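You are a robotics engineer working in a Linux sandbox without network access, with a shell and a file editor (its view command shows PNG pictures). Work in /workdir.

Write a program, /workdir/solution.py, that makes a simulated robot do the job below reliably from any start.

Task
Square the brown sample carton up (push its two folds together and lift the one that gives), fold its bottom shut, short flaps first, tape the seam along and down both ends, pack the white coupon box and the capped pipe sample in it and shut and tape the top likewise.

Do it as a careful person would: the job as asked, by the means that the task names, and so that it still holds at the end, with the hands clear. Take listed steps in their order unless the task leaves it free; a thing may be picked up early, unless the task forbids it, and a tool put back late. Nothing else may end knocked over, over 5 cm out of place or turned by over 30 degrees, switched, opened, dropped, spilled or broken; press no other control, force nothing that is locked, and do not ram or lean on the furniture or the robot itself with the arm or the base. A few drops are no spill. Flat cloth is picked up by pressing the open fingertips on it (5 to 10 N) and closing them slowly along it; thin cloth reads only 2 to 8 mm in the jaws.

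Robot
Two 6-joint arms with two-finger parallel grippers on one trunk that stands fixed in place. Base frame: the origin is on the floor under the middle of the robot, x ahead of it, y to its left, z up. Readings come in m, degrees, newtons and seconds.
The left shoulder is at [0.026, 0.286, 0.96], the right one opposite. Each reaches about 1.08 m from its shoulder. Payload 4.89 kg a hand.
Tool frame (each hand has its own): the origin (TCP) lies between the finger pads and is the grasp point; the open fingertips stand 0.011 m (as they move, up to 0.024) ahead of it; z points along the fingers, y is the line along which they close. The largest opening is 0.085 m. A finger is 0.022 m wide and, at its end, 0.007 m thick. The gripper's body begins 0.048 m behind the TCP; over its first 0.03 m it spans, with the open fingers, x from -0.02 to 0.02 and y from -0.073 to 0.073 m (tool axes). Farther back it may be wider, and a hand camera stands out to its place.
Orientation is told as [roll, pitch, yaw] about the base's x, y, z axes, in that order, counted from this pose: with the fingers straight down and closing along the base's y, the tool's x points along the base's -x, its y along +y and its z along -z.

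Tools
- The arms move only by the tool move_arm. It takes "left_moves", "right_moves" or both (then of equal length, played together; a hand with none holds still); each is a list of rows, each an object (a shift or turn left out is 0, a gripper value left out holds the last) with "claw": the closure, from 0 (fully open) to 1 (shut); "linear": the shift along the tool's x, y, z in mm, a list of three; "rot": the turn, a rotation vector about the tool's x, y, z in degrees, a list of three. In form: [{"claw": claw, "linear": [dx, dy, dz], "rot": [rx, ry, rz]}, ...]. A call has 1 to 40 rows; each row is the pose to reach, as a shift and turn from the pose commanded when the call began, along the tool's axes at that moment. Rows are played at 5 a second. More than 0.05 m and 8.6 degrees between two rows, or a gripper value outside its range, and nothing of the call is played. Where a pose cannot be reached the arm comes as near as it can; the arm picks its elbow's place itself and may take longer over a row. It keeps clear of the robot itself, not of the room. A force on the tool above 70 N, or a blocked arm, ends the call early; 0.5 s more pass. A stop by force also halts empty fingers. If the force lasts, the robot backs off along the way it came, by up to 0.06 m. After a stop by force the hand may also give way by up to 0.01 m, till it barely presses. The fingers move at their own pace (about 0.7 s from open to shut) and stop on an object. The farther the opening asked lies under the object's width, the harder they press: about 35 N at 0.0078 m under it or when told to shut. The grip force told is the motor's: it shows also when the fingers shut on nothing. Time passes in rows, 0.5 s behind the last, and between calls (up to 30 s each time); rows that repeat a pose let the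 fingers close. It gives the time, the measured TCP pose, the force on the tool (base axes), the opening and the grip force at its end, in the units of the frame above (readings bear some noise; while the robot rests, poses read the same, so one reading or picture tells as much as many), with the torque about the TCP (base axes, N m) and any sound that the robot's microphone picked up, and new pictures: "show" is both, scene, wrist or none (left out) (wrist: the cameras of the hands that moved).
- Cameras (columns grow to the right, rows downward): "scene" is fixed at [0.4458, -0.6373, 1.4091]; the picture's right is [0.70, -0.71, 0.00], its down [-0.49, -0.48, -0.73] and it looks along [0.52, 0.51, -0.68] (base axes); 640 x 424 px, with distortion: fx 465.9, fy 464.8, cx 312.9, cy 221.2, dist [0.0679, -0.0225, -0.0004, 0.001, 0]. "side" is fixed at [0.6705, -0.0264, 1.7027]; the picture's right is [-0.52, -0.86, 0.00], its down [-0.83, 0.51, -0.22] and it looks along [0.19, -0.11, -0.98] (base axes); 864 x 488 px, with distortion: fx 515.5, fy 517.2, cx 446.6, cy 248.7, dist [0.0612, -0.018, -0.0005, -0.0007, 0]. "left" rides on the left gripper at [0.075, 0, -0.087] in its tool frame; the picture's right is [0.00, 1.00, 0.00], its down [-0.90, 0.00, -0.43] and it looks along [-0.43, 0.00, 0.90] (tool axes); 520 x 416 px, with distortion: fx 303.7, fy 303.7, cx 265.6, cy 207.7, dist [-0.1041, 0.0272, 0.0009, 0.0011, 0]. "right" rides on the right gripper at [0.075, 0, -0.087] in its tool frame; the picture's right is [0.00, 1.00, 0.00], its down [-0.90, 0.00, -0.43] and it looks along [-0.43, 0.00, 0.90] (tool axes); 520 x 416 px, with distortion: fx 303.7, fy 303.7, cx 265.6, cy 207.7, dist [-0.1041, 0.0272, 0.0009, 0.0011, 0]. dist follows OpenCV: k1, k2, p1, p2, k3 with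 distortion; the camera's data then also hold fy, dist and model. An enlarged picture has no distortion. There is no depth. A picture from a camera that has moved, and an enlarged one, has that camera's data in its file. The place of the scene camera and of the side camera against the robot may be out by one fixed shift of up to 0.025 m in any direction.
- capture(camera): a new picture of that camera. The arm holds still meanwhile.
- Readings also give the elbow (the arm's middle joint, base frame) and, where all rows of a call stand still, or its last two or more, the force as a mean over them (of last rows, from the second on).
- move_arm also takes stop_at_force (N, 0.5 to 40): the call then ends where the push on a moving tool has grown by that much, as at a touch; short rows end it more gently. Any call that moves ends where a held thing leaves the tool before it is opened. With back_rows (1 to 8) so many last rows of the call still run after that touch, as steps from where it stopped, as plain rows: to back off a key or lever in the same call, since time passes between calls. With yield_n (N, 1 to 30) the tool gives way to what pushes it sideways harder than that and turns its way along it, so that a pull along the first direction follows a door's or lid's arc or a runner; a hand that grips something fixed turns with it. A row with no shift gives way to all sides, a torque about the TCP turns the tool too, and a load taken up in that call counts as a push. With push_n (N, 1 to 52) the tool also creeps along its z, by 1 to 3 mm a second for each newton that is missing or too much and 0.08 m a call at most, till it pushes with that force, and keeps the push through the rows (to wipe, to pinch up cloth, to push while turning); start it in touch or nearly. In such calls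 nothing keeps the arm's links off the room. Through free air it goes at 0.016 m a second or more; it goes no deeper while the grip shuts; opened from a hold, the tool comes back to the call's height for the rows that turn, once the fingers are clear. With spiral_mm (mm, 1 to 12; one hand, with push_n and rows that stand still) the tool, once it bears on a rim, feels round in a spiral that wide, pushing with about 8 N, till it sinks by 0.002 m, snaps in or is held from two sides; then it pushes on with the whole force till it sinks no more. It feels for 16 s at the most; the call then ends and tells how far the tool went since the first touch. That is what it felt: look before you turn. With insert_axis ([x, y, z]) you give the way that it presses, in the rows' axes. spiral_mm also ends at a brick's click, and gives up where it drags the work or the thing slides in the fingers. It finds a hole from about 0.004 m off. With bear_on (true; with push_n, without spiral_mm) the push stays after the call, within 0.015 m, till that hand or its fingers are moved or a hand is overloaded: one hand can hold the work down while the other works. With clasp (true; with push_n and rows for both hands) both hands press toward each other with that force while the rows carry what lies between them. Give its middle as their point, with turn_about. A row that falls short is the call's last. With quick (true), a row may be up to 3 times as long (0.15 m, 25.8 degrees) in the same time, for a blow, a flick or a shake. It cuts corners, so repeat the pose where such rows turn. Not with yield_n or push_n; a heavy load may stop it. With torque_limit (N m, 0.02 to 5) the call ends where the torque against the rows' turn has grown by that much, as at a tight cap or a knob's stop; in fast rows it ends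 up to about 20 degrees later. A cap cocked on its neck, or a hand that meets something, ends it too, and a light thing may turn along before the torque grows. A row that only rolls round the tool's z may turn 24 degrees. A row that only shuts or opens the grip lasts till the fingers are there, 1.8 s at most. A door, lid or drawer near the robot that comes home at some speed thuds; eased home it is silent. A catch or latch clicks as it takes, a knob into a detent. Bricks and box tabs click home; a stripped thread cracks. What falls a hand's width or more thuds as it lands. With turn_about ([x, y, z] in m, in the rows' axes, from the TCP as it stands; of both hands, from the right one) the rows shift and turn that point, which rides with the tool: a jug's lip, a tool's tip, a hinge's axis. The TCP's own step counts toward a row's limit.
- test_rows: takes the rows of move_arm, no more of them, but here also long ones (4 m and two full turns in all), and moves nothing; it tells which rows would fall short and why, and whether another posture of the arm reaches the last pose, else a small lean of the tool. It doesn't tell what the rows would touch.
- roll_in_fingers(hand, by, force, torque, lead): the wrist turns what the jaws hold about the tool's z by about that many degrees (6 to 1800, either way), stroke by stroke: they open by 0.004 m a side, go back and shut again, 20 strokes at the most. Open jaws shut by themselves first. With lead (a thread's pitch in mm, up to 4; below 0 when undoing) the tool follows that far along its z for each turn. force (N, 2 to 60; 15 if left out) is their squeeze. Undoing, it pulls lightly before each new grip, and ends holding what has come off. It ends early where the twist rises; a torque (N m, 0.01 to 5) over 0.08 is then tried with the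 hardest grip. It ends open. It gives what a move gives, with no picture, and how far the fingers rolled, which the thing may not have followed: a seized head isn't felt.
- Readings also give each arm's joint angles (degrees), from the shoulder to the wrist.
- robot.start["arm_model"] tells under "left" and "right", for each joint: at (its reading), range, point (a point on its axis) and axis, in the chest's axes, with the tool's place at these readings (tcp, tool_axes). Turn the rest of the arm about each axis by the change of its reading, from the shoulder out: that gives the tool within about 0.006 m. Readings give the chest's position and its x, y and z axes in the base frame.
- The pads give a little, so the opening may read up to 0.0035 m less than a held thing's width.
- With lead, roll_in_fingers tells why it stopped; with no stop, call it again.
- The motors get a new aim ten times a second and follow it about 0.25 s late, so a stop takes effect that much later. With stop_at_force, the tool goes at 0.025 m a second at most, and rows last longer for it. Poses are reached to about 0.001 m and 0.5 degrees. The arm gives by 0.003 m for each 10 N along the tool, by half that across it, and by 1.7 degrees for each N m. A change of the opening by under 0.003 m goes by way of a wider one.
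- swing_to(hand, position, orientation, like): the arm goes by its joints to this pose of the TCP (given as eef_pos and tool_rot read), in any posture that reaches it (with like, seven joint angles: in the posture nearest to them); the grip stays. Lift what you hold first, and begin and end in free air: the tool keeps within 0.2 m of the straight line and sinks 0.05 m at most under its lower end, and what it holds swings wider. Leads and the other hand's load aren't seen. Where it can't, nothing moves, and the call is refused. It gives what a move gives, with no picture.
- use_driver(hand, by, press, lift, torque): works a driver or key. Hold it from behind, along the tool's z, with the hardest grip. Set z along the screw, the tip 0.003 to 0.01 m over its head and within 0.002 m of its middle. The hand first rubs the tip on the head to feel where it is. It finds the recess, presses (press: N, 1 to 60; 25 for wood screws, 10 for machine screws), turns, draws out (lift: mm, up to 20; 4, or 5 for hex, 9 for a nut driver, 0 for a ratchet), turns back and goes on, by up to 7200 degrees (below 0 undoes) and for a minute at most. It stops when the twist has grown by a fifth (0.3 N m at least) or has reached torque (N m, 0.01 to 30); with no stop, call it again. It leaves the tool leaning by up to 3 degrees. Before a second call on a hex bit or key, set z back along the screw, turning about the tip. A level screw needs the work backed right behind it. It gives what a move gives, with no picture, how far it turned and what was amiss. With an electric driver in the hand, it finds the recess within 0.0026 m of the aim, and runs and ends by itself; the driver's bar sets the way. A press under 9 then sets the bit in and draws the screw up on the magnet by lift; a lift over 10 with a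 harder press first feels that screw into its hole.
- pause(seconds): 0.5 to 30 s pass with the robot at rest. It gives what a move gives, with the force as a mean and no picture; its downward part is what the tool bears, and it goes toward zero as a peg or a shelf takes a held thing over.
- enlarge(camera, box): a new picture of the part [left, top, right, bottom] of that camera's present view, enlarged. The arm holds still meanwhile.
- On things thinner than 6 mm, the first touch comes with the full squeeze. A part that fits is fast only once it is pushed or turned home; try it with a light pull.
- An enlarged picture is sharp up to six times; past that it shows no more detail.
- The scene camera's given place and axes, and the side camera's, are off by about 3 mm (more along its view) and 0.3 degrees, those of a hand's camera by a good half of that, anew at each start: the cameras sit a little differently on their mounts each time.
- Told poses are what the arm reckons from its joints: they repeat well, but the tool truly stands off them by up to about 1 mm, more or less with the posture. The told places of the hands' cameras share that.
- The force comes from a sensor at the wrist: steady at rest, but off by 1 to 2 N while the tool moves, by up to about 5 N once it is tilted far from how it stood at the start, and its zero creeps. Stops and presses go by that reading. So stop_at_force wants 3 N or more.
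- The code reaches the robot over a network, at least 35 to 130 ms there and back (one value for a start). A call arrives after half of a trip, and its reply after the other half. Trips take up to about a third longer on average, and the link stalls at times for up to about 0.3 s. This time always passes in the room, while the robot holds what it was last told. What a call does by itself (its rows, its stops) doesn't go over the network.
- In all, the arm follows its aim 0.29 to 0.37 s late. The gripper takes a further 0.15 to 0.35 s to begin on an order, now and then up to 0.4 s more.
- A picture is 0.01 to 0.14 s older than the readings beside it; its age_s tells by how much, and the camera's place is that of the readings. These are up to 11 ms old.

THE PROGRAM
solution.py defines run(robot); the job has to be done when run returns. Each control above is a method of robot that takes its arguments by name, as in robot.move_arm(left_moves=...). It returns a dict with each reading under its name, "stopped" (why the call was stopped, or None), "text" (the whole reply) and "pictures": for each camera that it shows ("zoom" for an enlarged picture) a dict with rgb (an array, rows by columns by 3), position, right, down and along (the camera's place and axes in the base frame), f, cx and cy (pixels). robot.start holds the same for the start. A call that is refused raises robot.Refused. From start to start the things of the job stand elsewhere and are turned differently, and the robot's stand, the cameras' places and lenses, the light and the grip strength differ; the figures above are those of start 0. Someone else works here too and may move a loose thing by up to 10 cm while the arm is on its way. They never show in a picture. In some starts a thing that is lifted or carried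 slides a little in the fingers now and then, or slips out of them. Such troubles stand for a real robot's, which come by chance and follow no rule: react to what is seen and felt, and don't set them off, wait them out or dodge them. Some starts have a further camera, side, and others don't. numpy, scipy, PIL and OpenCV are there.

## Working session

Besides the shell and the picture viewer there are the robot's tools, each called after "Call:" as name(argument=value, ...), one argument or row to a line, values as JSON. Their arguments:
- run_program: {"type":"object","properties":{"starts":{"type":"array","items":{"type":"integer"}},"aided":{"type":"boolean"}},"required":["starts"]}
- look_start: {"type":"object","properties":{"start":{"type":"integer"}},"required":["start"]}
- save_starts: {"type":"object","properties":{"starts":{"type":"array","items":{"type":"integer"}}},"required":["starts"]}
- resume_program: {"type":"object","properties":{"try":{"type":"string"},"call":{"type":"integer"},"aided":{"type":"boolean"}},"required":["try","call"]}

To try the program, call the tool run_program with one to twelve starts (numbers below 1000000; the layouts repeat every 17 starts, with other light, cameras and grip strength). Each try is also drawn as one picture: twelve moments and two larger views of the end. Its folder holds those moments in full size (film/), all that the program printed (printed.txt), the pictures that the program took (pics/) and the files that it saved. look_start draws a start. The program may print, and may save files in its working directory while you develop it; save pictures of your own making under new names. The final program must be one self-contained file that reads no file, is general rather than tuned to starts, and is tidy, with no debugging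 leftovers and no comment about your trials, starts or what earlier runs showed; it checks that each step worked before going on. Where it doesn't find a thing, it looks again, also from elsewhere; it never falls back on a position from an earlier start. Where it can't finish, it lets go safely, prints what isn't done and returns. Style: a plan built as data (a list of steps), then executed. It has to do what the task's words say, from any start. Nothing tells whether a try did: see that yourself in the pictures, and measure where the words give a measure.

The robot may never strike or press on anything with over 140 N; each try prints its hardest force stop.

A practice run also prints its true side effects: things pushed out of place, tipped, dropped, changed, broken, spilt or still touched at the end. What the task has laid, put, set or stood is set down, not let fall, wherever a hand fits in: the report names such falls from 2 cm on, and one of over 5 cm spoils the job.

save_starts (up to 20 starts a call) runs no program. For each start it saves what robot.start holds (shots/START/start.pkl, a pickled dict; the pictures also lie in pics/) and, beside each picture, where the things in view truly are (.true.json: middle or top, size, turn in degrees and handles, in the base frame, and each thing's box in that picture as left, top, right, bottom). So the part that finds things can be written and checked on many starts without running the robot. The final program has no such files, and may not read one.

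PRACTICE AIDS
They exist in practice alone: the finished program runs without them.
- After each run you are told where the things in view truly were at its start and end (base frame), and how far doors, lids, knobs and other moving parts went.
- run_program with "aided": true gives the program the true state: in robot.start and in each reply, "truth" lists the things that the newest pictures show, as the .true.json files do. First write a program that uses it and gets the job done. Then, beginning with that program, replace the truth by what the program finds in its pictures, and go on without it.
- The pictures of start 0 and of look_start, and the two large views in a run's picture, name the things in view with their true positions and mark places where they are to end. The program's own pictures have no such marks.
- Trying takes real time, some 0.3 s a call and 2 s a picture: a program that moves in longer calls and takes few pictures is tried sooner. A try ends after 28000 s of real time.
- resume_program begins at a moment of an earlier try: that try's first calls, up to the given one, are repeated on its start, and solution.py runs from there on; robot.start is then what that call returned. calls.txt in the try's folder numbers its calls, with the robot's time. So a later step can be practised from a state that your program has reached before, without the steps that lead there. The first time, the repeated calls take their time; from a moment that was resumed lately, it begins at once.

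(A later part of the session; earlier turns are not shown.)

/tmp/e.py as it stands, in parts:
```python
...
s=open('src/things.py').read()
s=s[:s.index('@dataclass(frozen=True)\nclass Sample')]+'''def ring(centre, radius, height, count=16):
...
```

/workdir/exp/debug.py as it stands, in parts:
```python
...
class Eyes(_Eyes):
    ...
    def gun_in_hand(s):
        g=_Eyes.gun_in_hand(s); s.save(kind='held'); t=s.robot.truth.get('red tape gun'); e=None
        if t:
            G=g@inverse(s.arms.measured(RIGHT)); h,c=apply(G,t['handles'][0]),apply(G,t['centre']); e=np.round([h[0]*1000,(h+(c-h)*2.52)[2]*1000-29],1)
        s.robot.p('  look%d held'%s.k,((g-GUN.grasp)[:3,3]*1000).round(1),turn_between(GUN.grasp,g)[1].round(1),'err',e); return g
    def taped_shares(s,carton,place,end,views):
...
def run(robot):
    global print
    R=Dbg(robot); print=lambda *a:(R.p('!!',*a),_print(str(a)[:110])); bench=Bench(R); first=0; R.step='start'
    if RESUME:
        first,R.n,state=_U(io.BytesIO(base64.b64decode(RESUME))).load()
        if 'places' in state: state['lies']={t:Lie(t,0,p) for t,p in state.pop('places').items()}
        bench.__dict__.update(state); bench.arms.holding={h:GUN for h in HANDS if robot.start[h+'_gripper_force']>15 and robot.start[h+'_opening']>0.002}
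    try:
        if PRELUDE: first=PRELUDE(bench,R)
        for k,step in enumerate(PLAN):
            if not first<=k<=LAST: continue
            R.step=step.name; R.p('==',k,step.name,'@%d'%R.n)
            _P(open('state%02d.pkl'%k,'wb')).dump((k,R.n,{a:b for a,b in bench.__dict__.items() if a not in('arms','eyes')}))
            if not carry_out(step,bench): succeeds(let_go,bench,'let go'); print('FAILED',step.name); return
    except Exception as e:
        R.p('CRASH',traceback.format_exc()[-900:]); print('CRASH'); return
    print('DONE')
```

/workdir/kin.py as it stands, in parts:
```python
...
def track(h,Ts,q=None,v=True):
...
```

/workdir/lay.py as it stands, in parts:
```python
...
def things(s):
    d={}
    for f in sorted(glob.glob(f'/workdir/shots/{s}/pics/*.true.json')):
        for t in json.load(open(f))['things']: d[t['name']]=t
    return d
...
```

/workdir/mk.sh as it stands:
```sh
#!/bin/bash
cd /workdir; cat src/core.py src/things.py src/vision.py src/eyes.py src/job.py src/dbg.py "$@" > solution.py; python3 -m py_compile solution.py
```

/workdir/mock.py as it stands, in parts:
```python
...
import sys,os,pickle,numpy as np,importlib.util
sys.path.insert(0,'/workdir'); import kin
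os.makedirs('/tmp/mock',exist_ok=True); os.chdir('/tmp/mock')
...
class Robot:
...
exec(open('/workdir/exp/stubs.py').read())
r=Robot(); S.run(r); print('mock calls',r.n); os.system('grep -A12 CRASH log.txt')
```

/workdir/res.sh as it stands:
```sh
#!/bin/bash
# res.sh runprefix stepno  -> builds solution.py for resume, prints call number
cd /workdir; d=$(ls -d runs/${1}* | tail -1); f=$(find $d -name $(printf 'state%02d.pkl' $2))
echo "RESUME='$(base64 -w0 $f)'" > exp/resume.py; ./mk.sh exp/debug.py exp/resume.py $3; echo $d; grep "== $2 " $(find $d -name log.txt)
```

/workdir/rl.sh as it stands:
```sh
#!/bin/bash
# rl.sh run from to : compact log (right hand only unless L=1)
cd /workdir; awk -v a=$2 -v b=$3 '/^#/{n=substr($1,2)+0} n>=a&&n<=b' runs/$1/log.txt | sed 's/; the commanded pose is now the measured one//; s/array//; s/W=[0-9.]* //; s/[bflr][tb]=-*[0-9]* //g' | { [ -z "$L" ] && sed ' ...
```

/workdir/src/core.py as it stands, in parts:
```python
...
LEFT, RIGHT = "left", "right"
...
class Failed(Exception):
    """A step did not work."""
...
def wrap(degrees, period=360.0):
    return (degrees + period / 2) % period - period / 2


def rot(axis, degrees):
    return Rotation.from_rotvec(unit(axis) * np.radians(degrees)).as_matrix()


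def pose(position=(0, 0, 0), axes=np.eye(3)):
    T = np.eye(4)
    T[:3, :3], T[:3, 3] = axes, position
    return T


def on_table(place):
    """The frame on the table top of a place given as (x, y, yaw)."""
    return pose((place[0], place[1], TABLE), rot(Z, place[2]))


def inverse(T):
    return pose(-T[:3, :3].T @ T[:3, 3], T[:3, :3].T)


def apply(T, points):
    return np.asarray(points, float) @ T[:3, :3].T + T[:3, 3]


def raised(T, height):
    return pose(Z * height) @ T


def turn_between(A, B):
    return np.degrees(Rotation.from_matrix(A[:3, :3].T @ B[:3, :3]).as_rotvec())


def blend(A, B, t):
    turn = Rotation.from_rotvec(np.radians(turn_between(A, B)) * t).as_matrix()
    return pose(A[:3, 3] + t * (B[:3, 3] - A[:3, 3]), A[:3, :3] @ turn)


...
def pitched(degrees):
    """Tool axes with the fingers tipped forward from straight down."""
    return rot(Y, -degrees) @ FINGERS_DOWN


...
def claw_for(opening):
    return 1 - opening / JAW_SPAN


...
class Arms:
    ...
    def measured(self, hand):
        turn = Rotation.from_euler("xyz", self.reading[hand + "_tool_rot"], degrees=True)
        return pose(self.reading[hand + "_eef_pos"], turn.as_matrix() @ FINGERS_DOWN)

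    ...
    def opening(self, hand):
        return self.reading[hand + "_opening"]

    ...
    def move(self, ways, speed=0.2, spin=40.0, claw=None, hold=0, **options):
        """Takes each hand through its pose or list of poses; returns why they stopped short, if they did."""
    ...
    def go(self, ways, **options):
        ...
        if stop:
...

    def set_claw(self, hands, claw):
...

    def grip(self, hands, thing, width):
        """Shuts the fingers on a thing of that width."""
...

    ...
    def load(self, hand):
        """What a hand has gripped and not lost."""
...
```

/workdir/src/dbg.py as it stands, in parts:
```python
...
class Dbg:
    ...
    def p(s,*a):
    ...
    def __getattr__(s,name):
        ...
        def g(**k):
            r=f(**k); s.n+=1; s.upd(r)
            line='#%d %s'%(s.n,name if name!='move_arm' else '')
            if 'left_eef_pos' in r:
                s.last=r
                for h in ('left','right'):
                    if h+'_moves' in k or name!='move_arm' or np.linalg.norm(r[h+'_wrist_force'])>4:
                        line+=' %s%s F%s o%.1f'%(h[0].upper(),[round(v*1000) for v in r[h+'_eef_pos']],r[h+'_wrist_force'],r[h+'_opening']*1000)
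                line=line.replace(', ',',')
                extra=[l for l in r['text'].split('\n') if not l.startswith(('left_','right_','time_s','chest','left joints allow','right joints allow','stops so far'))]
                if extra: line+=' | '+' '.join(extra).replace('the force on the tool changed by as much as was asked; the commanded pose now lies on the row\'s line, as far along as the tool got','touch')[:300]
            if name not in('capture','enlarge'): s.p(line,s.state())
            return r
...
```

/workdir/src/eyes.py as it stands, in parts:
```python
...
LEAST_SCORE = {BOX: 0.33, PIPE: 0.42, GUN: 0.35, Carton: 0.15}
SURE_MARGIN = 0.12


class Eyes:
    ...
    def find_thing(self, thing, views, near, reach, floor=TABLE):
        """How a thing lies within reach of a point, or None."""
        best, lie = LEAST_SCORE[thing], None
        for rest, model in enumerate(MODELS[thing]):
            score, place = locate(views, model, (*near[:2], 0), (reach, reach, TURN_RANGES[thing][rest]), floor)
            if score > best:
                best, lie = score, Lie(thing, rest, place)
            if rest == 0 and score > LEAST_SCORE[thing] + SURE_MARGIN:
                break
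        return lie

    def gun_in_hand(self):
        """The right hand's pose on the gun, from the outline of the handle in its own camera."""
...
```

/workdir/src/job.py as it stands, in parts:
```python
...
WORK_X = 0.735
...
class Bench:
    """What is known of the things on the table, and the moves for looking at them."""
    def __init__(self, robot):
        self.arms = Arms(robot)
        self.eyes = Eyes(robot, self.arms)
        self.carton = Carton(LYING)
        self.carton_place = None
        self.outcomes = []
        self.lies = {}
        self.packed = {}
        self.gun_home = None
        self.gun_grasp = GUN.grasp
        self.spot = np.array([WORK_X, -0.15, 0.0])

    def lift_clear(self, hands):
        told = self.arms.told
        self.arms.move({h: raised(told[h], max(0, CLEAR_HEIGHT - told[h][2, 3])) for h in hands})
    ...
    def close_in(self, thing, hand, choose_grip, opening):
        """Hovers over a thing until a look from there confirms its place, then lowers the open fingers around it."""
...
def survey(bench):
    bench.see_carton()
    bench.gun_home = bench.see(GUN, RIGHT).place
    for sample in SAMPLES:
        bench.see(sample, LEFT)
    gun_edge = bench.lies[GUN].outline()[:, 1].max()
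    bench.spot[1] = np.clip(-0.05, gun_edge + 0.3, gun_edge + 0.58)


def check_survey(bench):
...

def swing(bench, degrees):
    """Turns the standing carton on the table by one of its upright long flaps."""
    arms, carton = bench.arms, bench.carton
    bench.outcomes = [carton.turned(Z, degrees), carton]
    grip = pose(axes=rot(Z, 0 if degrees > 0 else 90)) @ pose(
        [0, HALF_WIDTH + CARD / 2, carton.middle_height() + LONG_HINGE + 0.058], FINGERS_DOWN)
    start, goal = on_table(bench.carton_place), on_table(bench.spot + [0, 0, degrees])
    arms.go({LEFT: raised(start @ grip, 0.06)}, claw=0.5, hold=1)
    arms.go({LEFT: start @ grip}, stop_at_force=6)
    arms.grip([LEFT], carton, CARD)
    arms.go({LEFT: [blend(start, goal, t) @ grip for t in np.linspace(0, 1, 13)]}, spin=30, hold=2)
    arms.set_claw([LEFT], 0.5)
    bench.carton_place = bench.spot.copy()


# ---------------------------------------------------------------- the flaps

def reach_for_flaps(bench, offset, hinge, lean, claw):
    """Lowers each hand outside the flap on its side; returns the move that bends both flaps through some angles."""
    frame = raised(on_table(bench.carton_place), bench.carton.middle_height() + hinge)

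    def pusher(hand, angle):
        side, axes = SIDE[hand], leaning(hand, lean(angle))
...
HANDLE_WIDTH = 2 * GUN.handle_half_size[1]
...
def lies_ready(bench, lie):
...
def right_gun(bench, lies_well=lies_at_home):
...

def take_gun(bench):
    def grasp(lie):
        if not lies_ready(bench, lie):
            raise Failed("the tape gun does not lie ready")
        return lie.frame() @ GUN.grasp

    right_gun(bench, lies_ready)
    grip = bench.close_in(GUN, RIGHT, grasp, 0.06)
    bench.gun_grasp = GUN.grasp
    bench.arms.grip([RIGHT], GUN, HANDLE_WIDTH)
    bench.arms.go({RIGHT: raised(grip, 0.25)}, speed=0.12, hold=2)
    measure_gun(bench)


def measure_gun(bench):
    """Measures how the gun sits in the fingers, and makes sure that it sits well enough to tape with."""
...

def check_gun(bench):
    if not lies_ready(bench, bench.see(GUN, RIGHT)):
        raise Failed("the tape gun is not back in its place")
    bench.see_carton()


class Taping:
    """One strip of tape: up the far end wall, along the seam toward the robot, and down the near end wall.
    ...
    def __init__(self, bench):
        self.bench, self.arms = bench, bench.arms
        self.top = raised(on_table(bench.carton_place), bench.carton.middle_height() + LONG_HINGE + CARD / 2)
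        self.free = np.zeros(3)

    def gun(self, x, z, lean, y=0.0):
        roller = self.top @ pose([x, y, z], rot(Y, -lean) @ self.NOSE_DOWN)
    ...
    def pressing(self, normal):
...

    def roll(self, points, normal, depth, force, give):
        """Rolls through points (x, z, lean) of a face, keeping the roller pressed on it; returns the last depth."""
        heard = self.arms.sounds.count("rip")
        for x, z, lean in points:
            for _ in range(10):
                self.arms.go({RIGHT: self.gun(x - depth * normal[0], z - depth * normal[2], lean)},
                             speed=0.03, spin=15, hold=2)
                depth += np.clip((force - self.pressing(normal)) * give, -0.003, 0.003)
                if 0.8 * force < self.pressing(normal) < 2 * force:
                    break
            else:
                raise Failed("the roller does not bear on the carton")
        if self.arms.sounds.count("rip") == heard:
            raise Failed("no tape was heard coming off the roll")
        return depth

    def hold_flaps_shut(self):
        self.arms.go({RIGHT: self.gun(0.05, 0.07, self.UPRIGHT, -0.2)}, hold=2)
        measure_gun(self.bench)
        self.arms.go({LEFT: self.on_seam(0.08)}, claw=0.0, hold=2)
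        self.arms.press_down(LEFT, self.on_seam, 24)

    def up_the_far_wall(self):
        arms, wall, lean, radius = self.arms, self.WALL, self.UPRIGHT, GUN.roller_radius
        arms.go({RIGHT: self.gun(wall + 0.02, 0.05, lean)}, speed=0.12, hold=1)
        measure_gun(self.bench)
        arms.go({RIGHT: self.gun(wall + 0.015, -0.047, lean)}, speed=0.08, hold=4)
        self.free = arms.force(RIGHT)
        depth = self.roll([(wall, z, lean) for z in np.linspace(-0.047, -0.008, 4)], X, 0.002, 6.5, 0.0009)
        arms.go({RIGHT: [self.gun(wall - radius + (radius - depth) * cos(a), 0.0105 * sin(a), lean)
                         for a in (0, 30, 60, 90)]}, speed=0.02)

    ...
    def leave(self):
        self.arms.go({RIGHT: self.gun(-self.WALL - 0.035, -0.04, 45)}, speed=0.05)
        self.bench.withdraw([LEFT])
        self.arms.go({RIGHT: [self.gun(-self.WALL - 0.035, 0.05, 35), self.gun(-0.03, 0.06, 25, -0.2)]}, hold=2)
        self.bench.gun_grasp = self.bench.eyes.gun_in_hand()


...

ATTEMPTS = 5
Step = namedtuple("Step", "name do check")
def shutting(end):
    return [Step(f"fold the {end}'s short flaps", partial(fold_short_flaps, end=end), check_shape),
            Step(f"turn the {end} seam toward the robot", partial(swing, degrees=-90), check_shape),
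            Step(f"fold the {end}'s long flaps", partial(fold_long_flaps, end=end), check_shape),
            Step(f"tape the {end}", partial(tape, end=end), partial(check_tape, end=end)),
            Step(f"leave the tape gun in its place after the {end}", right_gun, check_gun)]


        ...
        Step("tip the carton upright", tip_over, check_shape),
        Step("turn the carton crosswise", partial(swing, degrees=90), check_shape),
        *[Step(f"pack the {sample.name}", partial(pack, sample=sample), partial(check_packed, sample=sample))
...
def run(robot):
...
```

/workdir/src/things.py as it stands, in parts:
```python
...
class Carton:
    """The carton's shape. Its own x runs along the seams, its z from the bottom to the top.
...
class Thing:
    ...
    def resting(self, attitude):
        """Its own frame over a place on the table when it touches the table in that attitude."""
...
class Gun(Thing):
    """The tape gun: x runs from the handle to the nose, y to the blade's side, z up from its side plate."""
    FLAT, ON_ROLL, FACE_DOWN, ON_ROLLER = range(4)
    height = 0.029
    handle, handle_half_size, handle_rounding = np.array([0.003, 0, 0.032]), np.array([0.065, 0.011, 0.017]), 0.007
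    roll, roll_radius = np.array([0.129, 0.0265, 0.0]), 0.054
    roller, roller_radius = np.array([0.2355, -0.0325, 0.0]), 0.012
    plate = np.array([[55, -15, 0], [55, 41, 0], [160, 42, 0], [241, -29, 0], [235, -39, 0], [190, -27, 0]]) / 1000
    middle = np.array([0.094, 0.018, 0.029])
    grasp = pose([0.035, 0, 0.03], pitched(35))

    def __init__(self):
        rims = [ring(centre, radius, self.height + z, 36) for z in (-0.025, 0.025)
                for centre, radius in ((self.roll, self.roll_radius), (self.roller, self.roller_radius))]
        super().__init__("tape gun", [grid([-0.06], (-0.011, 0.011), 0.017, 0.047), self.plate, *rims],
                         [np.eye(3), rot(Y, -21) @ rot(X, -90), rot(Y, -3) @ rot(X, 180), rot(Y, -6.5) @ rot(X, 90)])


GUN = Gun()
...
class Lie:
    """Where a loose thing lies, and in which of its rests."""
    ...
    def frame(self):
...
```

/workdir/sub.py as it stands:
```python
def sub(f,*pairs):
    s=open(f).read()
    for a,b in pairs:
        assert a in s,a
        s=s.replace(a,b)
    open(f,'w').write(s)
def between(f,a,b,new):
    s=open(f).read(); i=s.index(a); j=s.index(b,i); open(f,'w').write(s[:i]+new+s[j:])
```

```bash
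cd /workdir && cp -r src old/src_ctx5a && python3 - <<'E'
from sub import *
sub('src/things.py',("grasp = pose([0.035, 0, 0.03], pitched(35))","grasp = pose([0.043, 0, 0.03], pitched(35))"))
sub('src/eyes.py',("SURE_MARGIN = 0.12\n",""),("""            if rest == 0 and score > LEAST_SCORE[thing] + SURE_MARGIN:
                break
""","""                if thing is GUN and rest == Gun.FLAT:
                    break
"""))
sub('src/dbg.py',("r[h+'_opening']*1000)\n","r[h+'_opening']*1000)+(' g%d'%r[h+'_gripper_force'] if h+'_moves' in k and k[h+'_moves'][-1].get('claw')==1 else '')\n"))
sub('src/job.py',
("""        self.gun_grasp = GUN.grasp
        self.spot = np.array([WORK_X, -0.15, 0.0])
""","""        self.gun_grasp = GUN.grasp
        self.camera_error = np.eye(4)
        self.spot = np.array([WORK_X, -0.15, 0.0])
        self.taping_spot = np.array([WORK_X - 0.01, -0.05, 0.0])
"""),
("""    bench.spot[1] = np.clip(-0.05, gun_edge + 0.3, gun_edge + 0.58)
""","""    bench.spot[1] = np.clip(-0.05, gun_edge + 0.3, gun_edge + 0.58)
    bench.taping_spot[1] = np.clip(-0.05, gun_edge + 0.2, gun_edge + 0.58)
"""),
("""def swing(bench, degrees):
    \"\"\"Turns the standing carton on the table by one of its upright long flaps.\"\"\"
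""","""def swing(bench, degrees, place):
    \"\"\"Turns the standing carton on the table by one of its upright long flaps.\"\"\"
"""),
("on_table(bench.spot + [0, 0, degrees])","on_table(place + [0, 0, degrees])"),
("""    arms.set_claw([LEFT], 0.5)
    bench.carton_place = bench.spot.copy()
""","""    arms.set_claw([LEFT], 0.5)
    bench.carton_place = place.copy()


def turn_crosswise(bench):
    swing(bench, 90, bench.spot)


def turn_lengthwise(bench):
    swing(bench, -90, bench.taping_spot)
"""),
("partial(swing, degrees=-90)","turn_lengthwise"),("partial(swing, degrees=90)","turn_crosswise"),
("ATTEMPTS = 5","ATTEMPTS = 8"),
("""        arms.go({RIGHT: self.gun(wall + 0.02, 0.05, lean)}, speed=0.12, hold=1)""","""        arms.go({RIGHT: self.gun(wall + 0.015, 0.035, lean)}, speed=0.12, hold=1)"""),
("""-0.047, lean)}, speed=0.08, hold=4)""","""-0.047, lean)}, stop_at_force=10, hold=4)"""),
)
between('src/job.py','def take_gun(bench):','def check_gun(bench):','''def rearing(place):
    """The gun's frames from lying at a place to hanging nose down. At first the table bears the weight of its nose."""
    start = apply(on_table(place), GUN.grasp[:3, 3])
    frames = []
    for t in np.linspace(0, 1, 19):
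        attitude = rot(Z, place[2] - t * (90 + wrap(place[2]))) @ rot(Y, 90 * t)
        x, y, _ = start + t * np.array([WORK_X - start[0], 0.05, 0]) - attitude @ GUN.grasp[:3, 3]
        frames.append(raised(on_table((x, y, 0)) @ GUN.resting(attitude), np.interp(t, [0.6, 0.75, 1], [0, 0.006, 0.04])))
    return frames


def take_gun(bench):
    def grasp(lie):
        if not lies_ready(bench, lie):
            raise Failed("the tape gun does not lie ready")
        return lie.frame() @ GUN.grasp

    right_gun(bench, lies_ready)
    bench.close_in(GUN, RIGHT, grasp, 0.056)
    bench.gun_grasp = GUN.grasp
    bench.arms.grip([RIGHT], GUN, HANDLE_WIDTH)
    bench.camera_error = inverse(GUN.grasp) @ bench.eyes.gun_in_hand()
    way = [frame @ GUN.grasp for frame in rearing(bench.lies[GUN].place)]
    bench.arms.go({RIGHT: [*way, raised(way[-1], 0.15)]}, speed=0.12, hold=2)
    check_gun_grasp(bench)


def measure_gun_grasp(bench):
    bench.gun_grasp = bench.eyes.gun_in_hand() @ inverse(bench.camera_error)


def check_gun_grasp(bench):
    """Makes sure that the gun sits well enough in the fingers to tape with."""
    measure_gun_grasp(bench)
    slid = np.linalg.norm((bench.gun_grasp - GUN.grasp)[:3, 3])
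    turned = np.linalg.norm(turn_between(bench.gun_grasp, GUN.grasp))
    if slid > 0.018 or turned > 6 or abs(bench.arms.opening(RIGHT) - HANDLE_WIDTH) > 0.002:
        raise Failed("the tape gun has slipped in the fingers")


def lay_gun_down(bench):
    """Sets the gun's nose on the table at its home and lowers its handle; that levels it if it has sagged."""
    arms, frames = bench.arms, rearing(bench.gun_home)[::-1]
    level = pose((bench.gun_grasp - GUN.grasp)[0, 3] * X) @ GUN.grasp
    way = [frame @ blend(bench.gun_grasp, level, t) for frame, t in zip(frames, np.linspace(0, 1, len(frames)) ** 4)]
    bench.lies[GUN] = Lie(GUN, Gun.FLAT, bench.gun_home)
    arms.go({RIGHT: [raised(way[0], 0.2), way[0]]}, speed=0.15, hold=1)
    arms.move({RIGHT: way}, stop_at_force=25, hold=1)
    arms.set_claw([RIGHT], claw_for(0.056))
    bench.lift_clear([RIGHT])


''')
sub('src/job.py',("measure_gun(self.bench)","check_gun_grasp(self.bench)"),("        self.bench.gun_grasp = self.bench.eyes.gun_in_hand()\n","        measure_gun_grasp(self.bench)\n"),
("""                depth += np.clip((force - self.pressing(normal)) * give, -0.003, 0.003)
                if 0.8""","""                if self.jaws_give() and self.pressing(normal) > force / 2:
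                    break
                depth += np.clip((force - self.pressing(normal)) * give, -0.003, 0.003)
                if 0.8"""),
("""    def roll(self, points""","""    def jaws_give(self):
        \"\"\"Whether the gun's lever begins to pry the fingers apart, so that they can press no harder.\"\"\"
        return self.arms.opening(RIGHT) > self.jaws + 0.0002

    def roll(self, points"""),
("""        self.free = np.zeros(3)
""","""        self.free = np.zeros(3)
        self.jaws = self.arms.opening(RIGHT)
"""))
sub('exp/debug.py',("            G=g@inverse(s.arms.measured(RIGHT))","            G=g@inverse(BENCH.camera_error)@inverse(s.arms.measured(RIGHT))"),
("s.robot.p('  look%d held'%s.k,((g-GUN.grasp)[:3,3]*1000).round(1),turn_between(GUN.grasp,g)[1].round(1),'err',e); return g","c=g@inverse(BENCH.camera_error); s.robot.p('  look%d held'%s.k,((c-GUN.grasp)[:3,3]*1000).round(1),turn_between(GUN.grasp,c)[1].round(1),'err',e); return g"),
("    global print\n","    global print,BENCH\n"),("bench=Bench(R)","BENCH=bench=Bench(R)"))
E
cat > /tmp/t3.py <<'E'
import sys; sys.path.insert(0,'/workdir')
exec(open('/workdir/mock.py').read().replace("r=Robot(); S.run(r); print('mock calls',r.n); os.system('grep -A12 CRASH log.txt')",""))
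import itertools
for home in itertools.product((.68,.82),(-.3,-.72),(-30,28)):
    r=Robot(); b=S.Bench.__new__(S.Bench); S.Eyes=S._Eyes if 0 else S.Eyes; b.__init__(r); b.gun_home=np.array(home)
    way=[f@S.GUN.grasp for f in S.rearing(home)]; q=kin.track('right',[S.pose([.6,home[1],1.06],S.pitched(8)),way[0]],v=False); Q=[];E=[]
    b.carton=S.Carton(S.rot(S.Y,180),90,(90,50)); b.carton_place=np.array([.725,max(-.05,home[1]+.3),0]); T=S.Taping(b)
    P=way+[S.raised(way[-1],z) for z in(.05,.1,.15,.2)]
    P+=[S.blend(P[-1],T.gun(.05,.07,8,-.2),t) for t in np.linspace(0,1,10)]; P+=[S.blend(P[-1],T.gun(T.WALL+.015,.035,8),t) for t in np.linspace(0,1,10)]
    for W in P: q,e,_=kin.ik('right',W,q); Q.append(q); E.append(e)
    print(home,round(max(E),3),np.min(Q,0).round(),np.max(Q,0).round())
E
./mk.sh exp/debug.py && python3 mock.py | head -5; python3 /tmp/t3.py
```

```text
  reach right ['stand_up', 'go', 'move'] [ 0.5803 -0.2576  0.7921] 0.016
('DONE',)
mock calls 290
(0.68, -0.3, -30) 0.0 [-16.  25.  37.  67.  35.  29.] [  6.  50. 111. 184. 108. 100.]
(0.68, -0.3, 28) 0.0 [-12.  24.  37.  73.  35. -29.] [  6.  50. 115. 187.  91. 100.]
(0.68, -0.72, -30) 3.12 [-45.  30.   2. -66.  30.  -7.] [  2. 112. 123. 186.  92.  95.]
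(0.68, -0.72, 28) 3.119 [-45.  29.   2. -66.  30. -69.] [  2. 112. 122. 156.  91.  95.]
(0.82, -0.3, -30) 0.0 [-16.  25.  37.  67.  35.  28.] [  6.  53.  86. 169. 108. 100.]
(0.82, -0.3, 28) 0.0 [-12.  24.  37.  73.  35. -28.] [  6.  52.  89. 172.  91. 100.]
(0.82, -0.72, -30) 3.12 [-45.  30.   2. -66.  30.  -1.] [  2. 112. 123. 171.  93.  95.]
(0.82, -0.72, 28) 3.119 [-42.  29.   2. -66.  30. -61.] [  2. 112. 122. 147.  90.  95.]
```

```bash
cd /workdir && python3 - <<'E'
from sub import *
sub('src/job.py',("""    frames = []
    for t in np.linspace(0, 1, 19):""","""    end = np.array([WORK_X - 0.02, max(start[1] + 0.05, -0.52), 0])
    frames = []
    for t in np.linspace(0, 1, 19):"""),("start + t * np.array([WORK_X - start[0], 0.05, 0]) - attitude","start + t * (end - start) - attitude"))
E
./mk.sh exp/debug.py && python3 /tmp/t3.py; echo "LAST=9" > exp/l9.py; ./res.sh 038_start12 8 exp/l9.py
```

```text
(0.68, -0.3, -30) 0.0 [-16.  22.  37.  68.  35.  29.] [  6.  50. 111. 184. 108. 100.]
(0.68, -0.3, 28) 0.0 [-13.  21.  37.  73.  35. -29.] [  6.  50. 115. 187.  91. 100.]
(0.68, -0.72, -30) 0.0 [-38.  28.  41.  39.  35.  -7.] [  3.  47. 105. 186.  93.  95.]
(0.68, -0.72, 28) 0.0 [-45.  28.  41.  39.  35. -69.] [  3.  47. 101. 157.  90.  95.]
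(0.82, -0.3, -30) 0.0 [-16.  22.  37.  68.  35.  28.] [  6.  53.  89. 169. 108. 100.]
(0.82, -0.3, 28) 0.0 [-13.  21.  37.  73.  35. -28.] [  6.  52.  90. 172.  91. 100.]
(0.82, -0.72, -30) 0.0 [-35.  28.  41.  39.  35.  -1.] [  3.  57.  79. 171.  94.  95.]
(0.82, -0.72, 28) 0.0 [-37.  28.  41.  39.  35. -61.] [  3.  56.  78. 147.  90.  95.]
runs/038_start12
== 8 tape the bottom @112
```

Call:
resume_program(
  try="038_start12",
  call=112,
  aided=true,
)

```text
start 12: the program ran to its end; ended at 733 s after 214 calls; force stops 0; side effects: none; picture: runs/039_start12/film.png
truly, at the start (base frame, m): brown sample carton middle [0.809, -0.096, 0.742], turned -108.0 degrees; white coupon box middle [0.85, 0.141, 0.756], turned -101.0 degrees; brown sample carton inside top [0.767, -0.082, 0.818], turned -108.0 degrees; capped pipe sample middle [0.734, 0.128, 0.762], turned -92.0 degrees; brown sample carton back bottom flap middle [0.679, -0.211, 0.751], turned to 0.0 degrees (shut 90.0, open 0.0); brown sample carton back wall middle [0.763, -0.238, 0.751], turned to 178.0 degrees (shut 90.0, open 0.0); brown sample carton back top flap middle [0.848, -0.266, 0.751], turned to 0.0 degrees (shut 90.0, open 0.0); red tape gun middle [0.821, -0.478, 0.769], turned -1.0 degrees; brown sample carton front bottom flap middle [0.725, -0.068, 0.742], turned to 0.0 degrees (shut 90.0, open 0.0); brown sample carton left bottom flap middle [0.739, -0.036, 0.748], turned to 0.0 degrees (shut 90.0, open 0.0); brown sample carton left wall middle [0.82, -0.062, 0.748], turned to 2.0 degrees (shut 90.0, open 0.0); brown sample carton front top flap middle [0.894, -0.123, 0.742], turned to 0.0 degrees (shut 90.0, open 0.0); brown sample carton left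 top flap middle [0.901, -0.088, 0.748], turned to 0.0 degrees (shut 90.0, open 0.0)
truly, at the end (base frame, m): brown sample carton middle [0.737, 0.026, 0.866], turned 179.0 degrees; white coupon box middle [0.856, 0.195, 0.756], turned 0.0 degrees; brown sample carton inside top [0.735, -0.051, 0.911], turned 179.0 degrees; capped pipe sample middle [0.687, 0.194, 0.762], turned -82.0 degrees; brown sample carton back bottom flap middle [0.731, -0.089, 0.917], turned to 90.1 degrees (shut 90.0, open 0.0); brown sample carton front bottom flap middle [0.736, -0.012, 0.917], turned to 90.3 degrees (shut 90.0, open 0.0); brown sample carton right bottom flap middle [0.66, -0.05, 0.913], turned to 90.0 degrees (shut 90.0, open 0.0); brown sample carton back wall middle [0.73, -0.127, 0.866], turned to 91.4 degrees (shut 90.0, open 0.0); brown sample carton right wall middle [0.622, -0.048, 0.866], turned to 88.6 degrees (shut 90.0, open 0.0); brown sample carton left bottom flap middle [0.807, -0.052, 0.913], turned to 90.0 degrees (shut 90.0, open 0.0); brown sample carton left wall middle [0.846, -0.054, 0.866], turned to 88.6 degrees (shut 90.0, open 0.0); brown sample carton back top flap middle [0.73, -0.127, 0.778], turned to 0.2 degrees (shut 90.0, open 0.0); brown sample carton front top flap middle [0.737, 0.025, 0.778], turned to 1.6 degrees (shut 90.0, open 0.0); brown sample carton right top flap middle [0.622, -0.048, 0.782], turned to -0.0 degrees (shut 90.0, open 0.0)
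truly, parts that move: brown sample carton back bottom flap turns from 90 (shut) to 0 (open) degrees: 0 at the start, 0 to 90.3 on the way, 90.1 at the end; brown sample carton back wall turns from 90 (shut) to 0 (open) degrees: 178 at the start, 45 to 178 on the way, 91.4 at the end; brown sample carton back top flap turns from 90 (shut) to 0 (open) degrees: 0 at the start, -0.4 to 1.9 on the way, 0.2 at the end; brown sample carton front bottom flap turns from 90 (shut) to 0 (open) degrees: 0 at the start, 0 to 90.3 on the way, 90.3 at the end; brown sample carton left bottom flap turns from 90 (shut) to 0 (open) degrees: 0 at the start, -2.5 to 159.9 on the way, 90 at the end; brown sample carton left wall turns from 90 (shut) to 0 (open) degrees: 2 at the start, 2 to 135 on the way, 88.6 at the end; brown sample carton front top flap turns from 90 (shut) to 0 (open) degrees: 0 at the start, 0 to 1.6 on the way, 1.6 at the end; brown sample carton left top flap turns from 90 (shut) to 0 (open) degrees: 0 at the start, 0 to 0 on the way, 0 at the end
("Trouble at 'tape the bottom': a move ended early: stopped in row 7 (right hand): the held thing left the too
("Trouble at 'tape the bottom': the carton does not have the shape that it should",)
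("Trouble at 'tape the bottom': a move ended early: stopped in row 9 (right hand): the held thing left the too
("Trouble at 'tape the bottom': the carton does not have the shape that it should",)
("Trouble at 'tape the bottom': a move ended early: stopped in row 24 (right hand): the held thing left the to
("Trouble at 'tape the bottom': the carton does not have the shape that it should",)
("Trouble at 'tape the bottom': the right fingers stand 0.0000 m apart, not 0.0220 m",)
("Trouble at 'tape the bottom': the carton does not have the shape that it should",)
('DONE',)
```

```bash
cd /workdir; ./rl.sh 039_start12 112 400 | sed 's/ C\[.*//' | grep -E "held|o2[0-9]\.|o0\.0|!!|gun" | grep -v "shape" | cut -c1-125 | head -90
```

```text
  look2 tape gun (0, ([ 0.727 , -0.494 , -0.8965])) [0.63] err (array([0.3, 0.5, 0. ]), -1.0, 0) 0.8s
  look3 tape gun (0, ([ 0.726 , -0.493 , -0.8965])) [0.47] err (array([-0.7,  1.5,  0. ]), -1.0, 0) 1.6s
#121  R[768,-494,770] F[0.8,-0.2,0.7] o22.0 g28
  look4 held [-2.7  0.   2. ] 1.0 err [-0.5  0.1]
#123  R[715,-444,1134] F[-0.6,-0.7,-4.4] o22.0
  look5 held [-1.2  0.  13. ] 2.3 err [1.3 8.3]
#125  R[782,-270,1184] F[-0.6,-0.7,0.2] o0.0 | stopped in row 7 (right hand): the held thing left the tool
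!! Trouble at 'tape the bottom': a move ended early: stopped in row 7 (right hand): the held thing left the tool
  look8 tape gun None [0.07, 0.1, 0.08, 0.09] err ([0.868, -0.164, 0.769], -146.0, 0) 3.3s
  look9 tape gun None [0.35, 0.19, 0.18, 0.21] err ([0.868, -0.164, 0.769], -146.0, 0) 18.0s
  look10 tape gun (0, ([   0.935 ,   -0.099 , -146.7352])) [0.53] err (array([-1.7, -1.6,  0. ]), -146.0, 0) 4.3s
#152  R[921,-111,777] F[0.2,-0.4,0.6] o22.0 g29
#153  R[758,-431,778] F[-0.9,0.1,0.4] o22.0
#154  R[744,-459,778] F[-0.6,0.2,-0.1] o22.0
  look12 tape gun (0, ([  0.7263,  -0.4498, -27.4942])) [0.59] err (array([-0. ,  0.8,  0. ]), -27.0, 0) 0.8s
  look13 tape gun (0, ([  0.7263,  -0.4488, -27.1953])) [0.47] err (array([0.1, 2.3, 0. ]), -27.0, 0) 1.7s
#165  R[764,-469,770] F[0.8,-0.3,1.7] o22.0 g28
  look14 held [1.3 0.  0.7] -0.5 err [2.9 1.6]
#167  R[748,-452,867] F[0.0,-0.1,0.9] o0.0 | stopped in row 9 (right hand): the held thing left the tool
!! Trouble at 'tape the bottom': a move ended early: stopped in row 9 (right hand): the held thing left the tool
  look17 tape gun (0, ([  0.7223,  -0.4398, -33.1723])) [0.58] err (array([-1.2,  0.9,  0. ]), -33.0, 0) 0.9s
  look18 tape gun (0, ([  0.7223,  -0.4388, -33.1723])) [0.47] err (array([-1.2,  1.9,  0. ]), -33.0, 0) 2.4s
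#186  R[758,-461,769] F[0.5,0.1,1.8] o22.0 g28
  look19 held [-2.3  0.  -1.5] 0.5 err [ 2.1 -1. ]
#188  R[716,-413,1034] F[0.6,-1.6,-1.3] o0.0 | stopped in row 24 (right hand): the held thing left the tool
!! Trouble at 'tape the bottom': a move ended early: stopped in row 24 (right hand): the held thing left the tool
  look22 tape gun (0, ([ 0.6803, -0.4968, 91.7469])) [0.36] err (array([  9.4, -71.3,   0. ]), -104.0, 0) 1.1s
#206  R[681,-479,777] F[-0.3,-0.4,0.7] o0.0 g22
!! Trouble at 'tape the bottom': the right fingers stand 0.0000 m apart, not 0.0220 m
  look25 tape gun None [0.34, 0.25, 0.2, 0.22] err ([0.65, -0.332, 0.769], -104.0, 0) 3.5s
  look26 tape gun (0, ([   0.656 ,   -0.236 , -104.5974])) [0.6] err (array([-0.3,  0.5,  0. ]), -104.0, 0) 4.6s
#227  R[651,-255,777] F[-0.3,0.9,1.8] o22.0 g29
#228  R[742,-472,778] F[-0.2,-0.3,-1.2] o22.0
#229  R[743,-493,779] F[0.2,-0.3,-1.3] o22.0
  look28 tape gun (0, ([ 0.724 , -0.491 , -1.7931])) [0.62] err (array([-0.5,  2. ,  0. ]), -1.0, 0) 1.2s
  look29 tape gun (0, ([ 0.724 , -0.491 , -2.0919])) [0.46] err (array([-0.4,  1.6,  0. ]), -1.0, 0) 2.7s
#240  R[767,-493,771] F[0.9,0.3,1.1] o22.0 g29
  look30 held [2.1 0.  1.9] -0.1 err [3.5 2.4]
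#242  R[715,-442,1135] F[0.2,-0.9,-4.5] o22.0
  look31 held [0. 0. 1.] -0.1 err [ 0.7 -0.9]
#244  R[782,-254,1183] F[-0.4,-0.5,-3.9] o22.0
  look32 held [0.1 0.  1.4] -0.3 err [0.6 1.5]
#246 R[781,-254,1183] F[0.0,-0.5,-4.2] o22.0
#248 R[781,-254,1183] F[-0.2,-0.7,-4.1] o22.0
#249 R[874,-56,1147] F[0.1,-0.8,-3.8] o22.0
  look33 held [-0.  0.  1.] -0.3 err [0.3 1.5]
#251 R[874,-56,1065] F[-0.4,-0.9,-3.8] o22.0
#252 R[859,-57,1065] F[3.9,-1.2,-3.6] o22.0 | heard: rip
#253 R[857,-56,1065] F[5.0,-1.0,-3.9] o22.0
#254 R[856,-57,1078] F[5.3,-0.9,-4.6] o22.0 | heard: rip
#255 R[855,-56,1091] F[5.2,-1.0,-4.8] o22.4
#256 R[856,-56,1104] F[4.7,-1.0,-4.9] o22.4 | heard: rip
#257 R[849,-56,1124] F[2.9,-0.6,-1.3] o22.4 | heard: rip
  look34 held [-0.1  0.   3.4] -2.2 err [1.  7.7]
#259 R[838,-58,1126] F[1.0,-0.4,3.2] o22.0
#260 R[821,-58,1126] F[0.8,-0.9,3.7] o22.0 | heard: rip
#261 R[804,-58,1126] F[1.1,-0.6,3.7] o22.0 | heard: rip
#262 R[787,-57,1126] F[1.2,-0.8,4.3] o22.0 | heard: rip
#263 R[771,-57,1126] F[1.1,-0.8,4.4] o22.0 | heard: rip
#264 R[754,-57,1126] F[0.6,-0.9,2.7] o22.0 | heard: rip
#265  L[681,-52,947] F[-0.3,0.1,-0.1] o85.2 | stopped in row 4 (left hand): the held thing left the tool
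#267  R[755,-57,1126] F[-0.5,-1.2,2.9] o22.0
#268  R[711,-56,1125] F[0.8,-0.8,3.6] o22.0 | heard: rip
#269  R[672,-55,1121] F[1.0,-0.9,3.0] o22.0 | heard: rip
#270  R[634,-55,1115] F[1.3,-0.7,3.0] o22.0
#271  R[597,-54,1106] F[-0.1,-0.9,3.5] o22.0 | heard: rip
#272  R[561,-53,1094] F[1.0,-0.8,1.7] o22.0 | heard: rip
#273  R[561,-53,1094] F[1.0,-0.8,1.9] o22.0
#274  R[527,-53,1080] F[0.8,-0.4,2.6] o22.0 | heard: rip
#275  R[493,-52,1064] F[0.9,-0.9,1.7] o22.0 | heard: rip
#276  R[493,-52,1064] F[-0.1,-0.6,2.8] o22.0
#280 R[490,-52,1064] F[1.0,-0.6,1.8] o22.0
#281 R[487,-52,1063] F[1.1,-0.4,1.9] o22.0
#282 R[484,-52,1063] F[0.9,-0.8,2.1] o22.0
#283 R[481,-52,1063] F[0.9,-0.1,1.9] o22.0
#284 R[478,-51,1063] F[-0.9,-0.2,3.0] o22.0
#285 R[474,-51,1062] F[-1.0,-0.1,-2.7] o22.0
#286 R[463,-51,1051] F[0.7,-0.2,-3.4] o22.0
#287 R[466,-51,1048] F[-0.3,-0.4,-3.2] o22.0
#288 R[468,-51,1047] F[-2.7,0.1,-3.1] o22.0
#289 R[470,-51,1048] F[-3.8,-0.3,-3.4] o22.0
#290 R[471,-52,1047] F[-4.7,0.4,-2.9] o22.4 | heard: rip
#291 R[471,-51,1035] F[-4.0,-0.2,-3.0] o22.4 | heard: rip
#292 R[471,-51,1024] F[-3.5,-0.2,-3.4] o22.4
#293 R[471,-51,1012] F[-3.7,0.1,-2.9] o22.4 | heard: rip
#294 R[492,-52,1030] F[-2.6,0.1,-3.6] o22.4
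#295 R[497,-52,1034] F[-2.2,-0.8,-4.0] o22.4
#296 R[503,-51,1040] F[-2.9,0.1,-4.5] o22.4 | heard: snap
#297 R[455,-51,1035] F[-0.1,-0.4,-3.8] o22.4
#298 R[456,-51,1035] F[-0.1,-0.5,-4.0] o22.4
```

```bash
cd /workdir; python3 - <<'E'
import pickle,glob,numpy as np,re
for d in sorted(glob.glob('runs/03[48]_*')):
    last={}; o=[]
    for f in sorted(glob.glob(d+'/look*.pkl')):
        L=pickle.load(open(f,'rb'))
        for n in ('white coupon box','capped pipe sample','red tape gun'):
            t=L['truth'].get(n)
            if not t: continue
            c=np.array(t['centre'])
            if n in last and np.linalg.norm(c-last[n][0])>.012 and abs(c[2]-last[n][0][2])<.003 and L['call']-last[n][1]<=5: o.append((n[-4:],last[n][1],L['call'],((c-last[n][0])[:2]*1000).round().tolist(),t['yaw']-last[n][2]))
            last[n]=(c,L['call'],t['yaw'])
    print(d,o)
E
./rl.sh 038_start18 21 32 | grep look | cut -c1-120;  ./rl.sh 038_start18 395 600 | grep -E "tape gun|left the tool" | cut -c1-120
```

```text
runs/034_start2 []
runs/034_start3 []
runs/034_start4 []
runs/034_start5 []
runs/034_start6 []
runs/034_start7 []
runs/034_start8 []
runs/034_start9 []
runs/038_start10 []
runs/038_start11 []
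runs/038_start12 []
runs/038_start13 []
runs/038_start14 []
runs/038_start15 []
runs/038_start16 []
runs/038_start17 []
runs/038_start18 []
  look7 coupon box (0, ([  0.724 ,   0.027 , -56.1162])) [0.53] err (array([-2., -1.,  0.]), -55.0, 0) 0.2s
  look9 pipe sample (0, ([0.792, 0.221, 0.   ])) [0.69] err (array([-0., -1.,  0.]), -123.0, 0) 0.1s
#397 R[477,-60,1061] F[2.5,1.5,-4.6] o22.7 | stopped in row 3 (left hand): the held thing left the tool C[734,27,792] y1
  look69 tape gun (0, ([ 0.792 , -0.509 ,  2.9885])) [0.67] err (array([-1.1,  0.9,  0. ]), 3.0, 0) 0.9s
  look70 tape gun (0, ([ 0.792 , -0.509 ,  2.3908])) [0.52] err (array([-0.8, -0.1,  0. ]), 3.0, 0) 2.8s
#434  R[824,-509,903] F[-0.5,0.5,-0.8] o0.0 | stopped in row 8 (right hand): the held thing left the tool C[734,27,792] 
!! Trouble at 'tape the top': a move ended early: stopped in row 8 (right hand): the held thing left the tool
  look78 tape gun (0, ([ 0.781 , -0.52  ,  2.9885])) [0.65] err (array([-1.1,  0.9,  0. ]), 2.0, 0) 0.9s
  look79 tape gun (0, ([ 0.781 , -0.52  ,  2.6896])) [0.52] err (array([-0.9,  0.4,  0. ]), 2.0, 0) 1.7s
#528 R[476,-57,1060] F[0.3,1.8,-3.4] o22.1 | stopped in row 3 (left hand): the held thing left the tool C[735,27,792] y1
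  look91 tape gun (0, ([ 0.792 , -0.51  ,  2.6896])) [0.66] err (array([-0.9,  0.4,  0. ]), 2.0, 0) 0.8s
  look92 tape gun (0, ([ 0.792 , -0.51  ,  2.3908])) [0.51] err (array([-0.8, -0.1,  0. ]), 2.0, 0) 1.7s
#567  R[802,-337,1087] F[0.4,-0.7,-0.4] o0.0 | stopped in row 12 (right hand): the held thing left the tool C[735,27,792
!! Trouble at 'tape the top': a move ended early: stopped in row 12 (right hand): the held thing left the tool
  look101 tape gun (0, ([ 0.801 , -0.474 , 48.7125])) [0.36, 0.18, 0.19, 0.14] err (array([ 15.5, -43.5,   0. ]), -32.0,
  look102 tape gun None [0.33, 0.11, 0.17, 0.1] err ([0.834, -0.348, 0.769], -32.0, 0) 9.7s
  look103 tape gun (0, ([  0.742 ,  -0.315 , -31.6781])) [0.55] err (array([-2.6, -1. ,  0. ]), -32.0, 0) 4.3s
!! Trouble at 'tape the top': the tape gun does not lie ready
```

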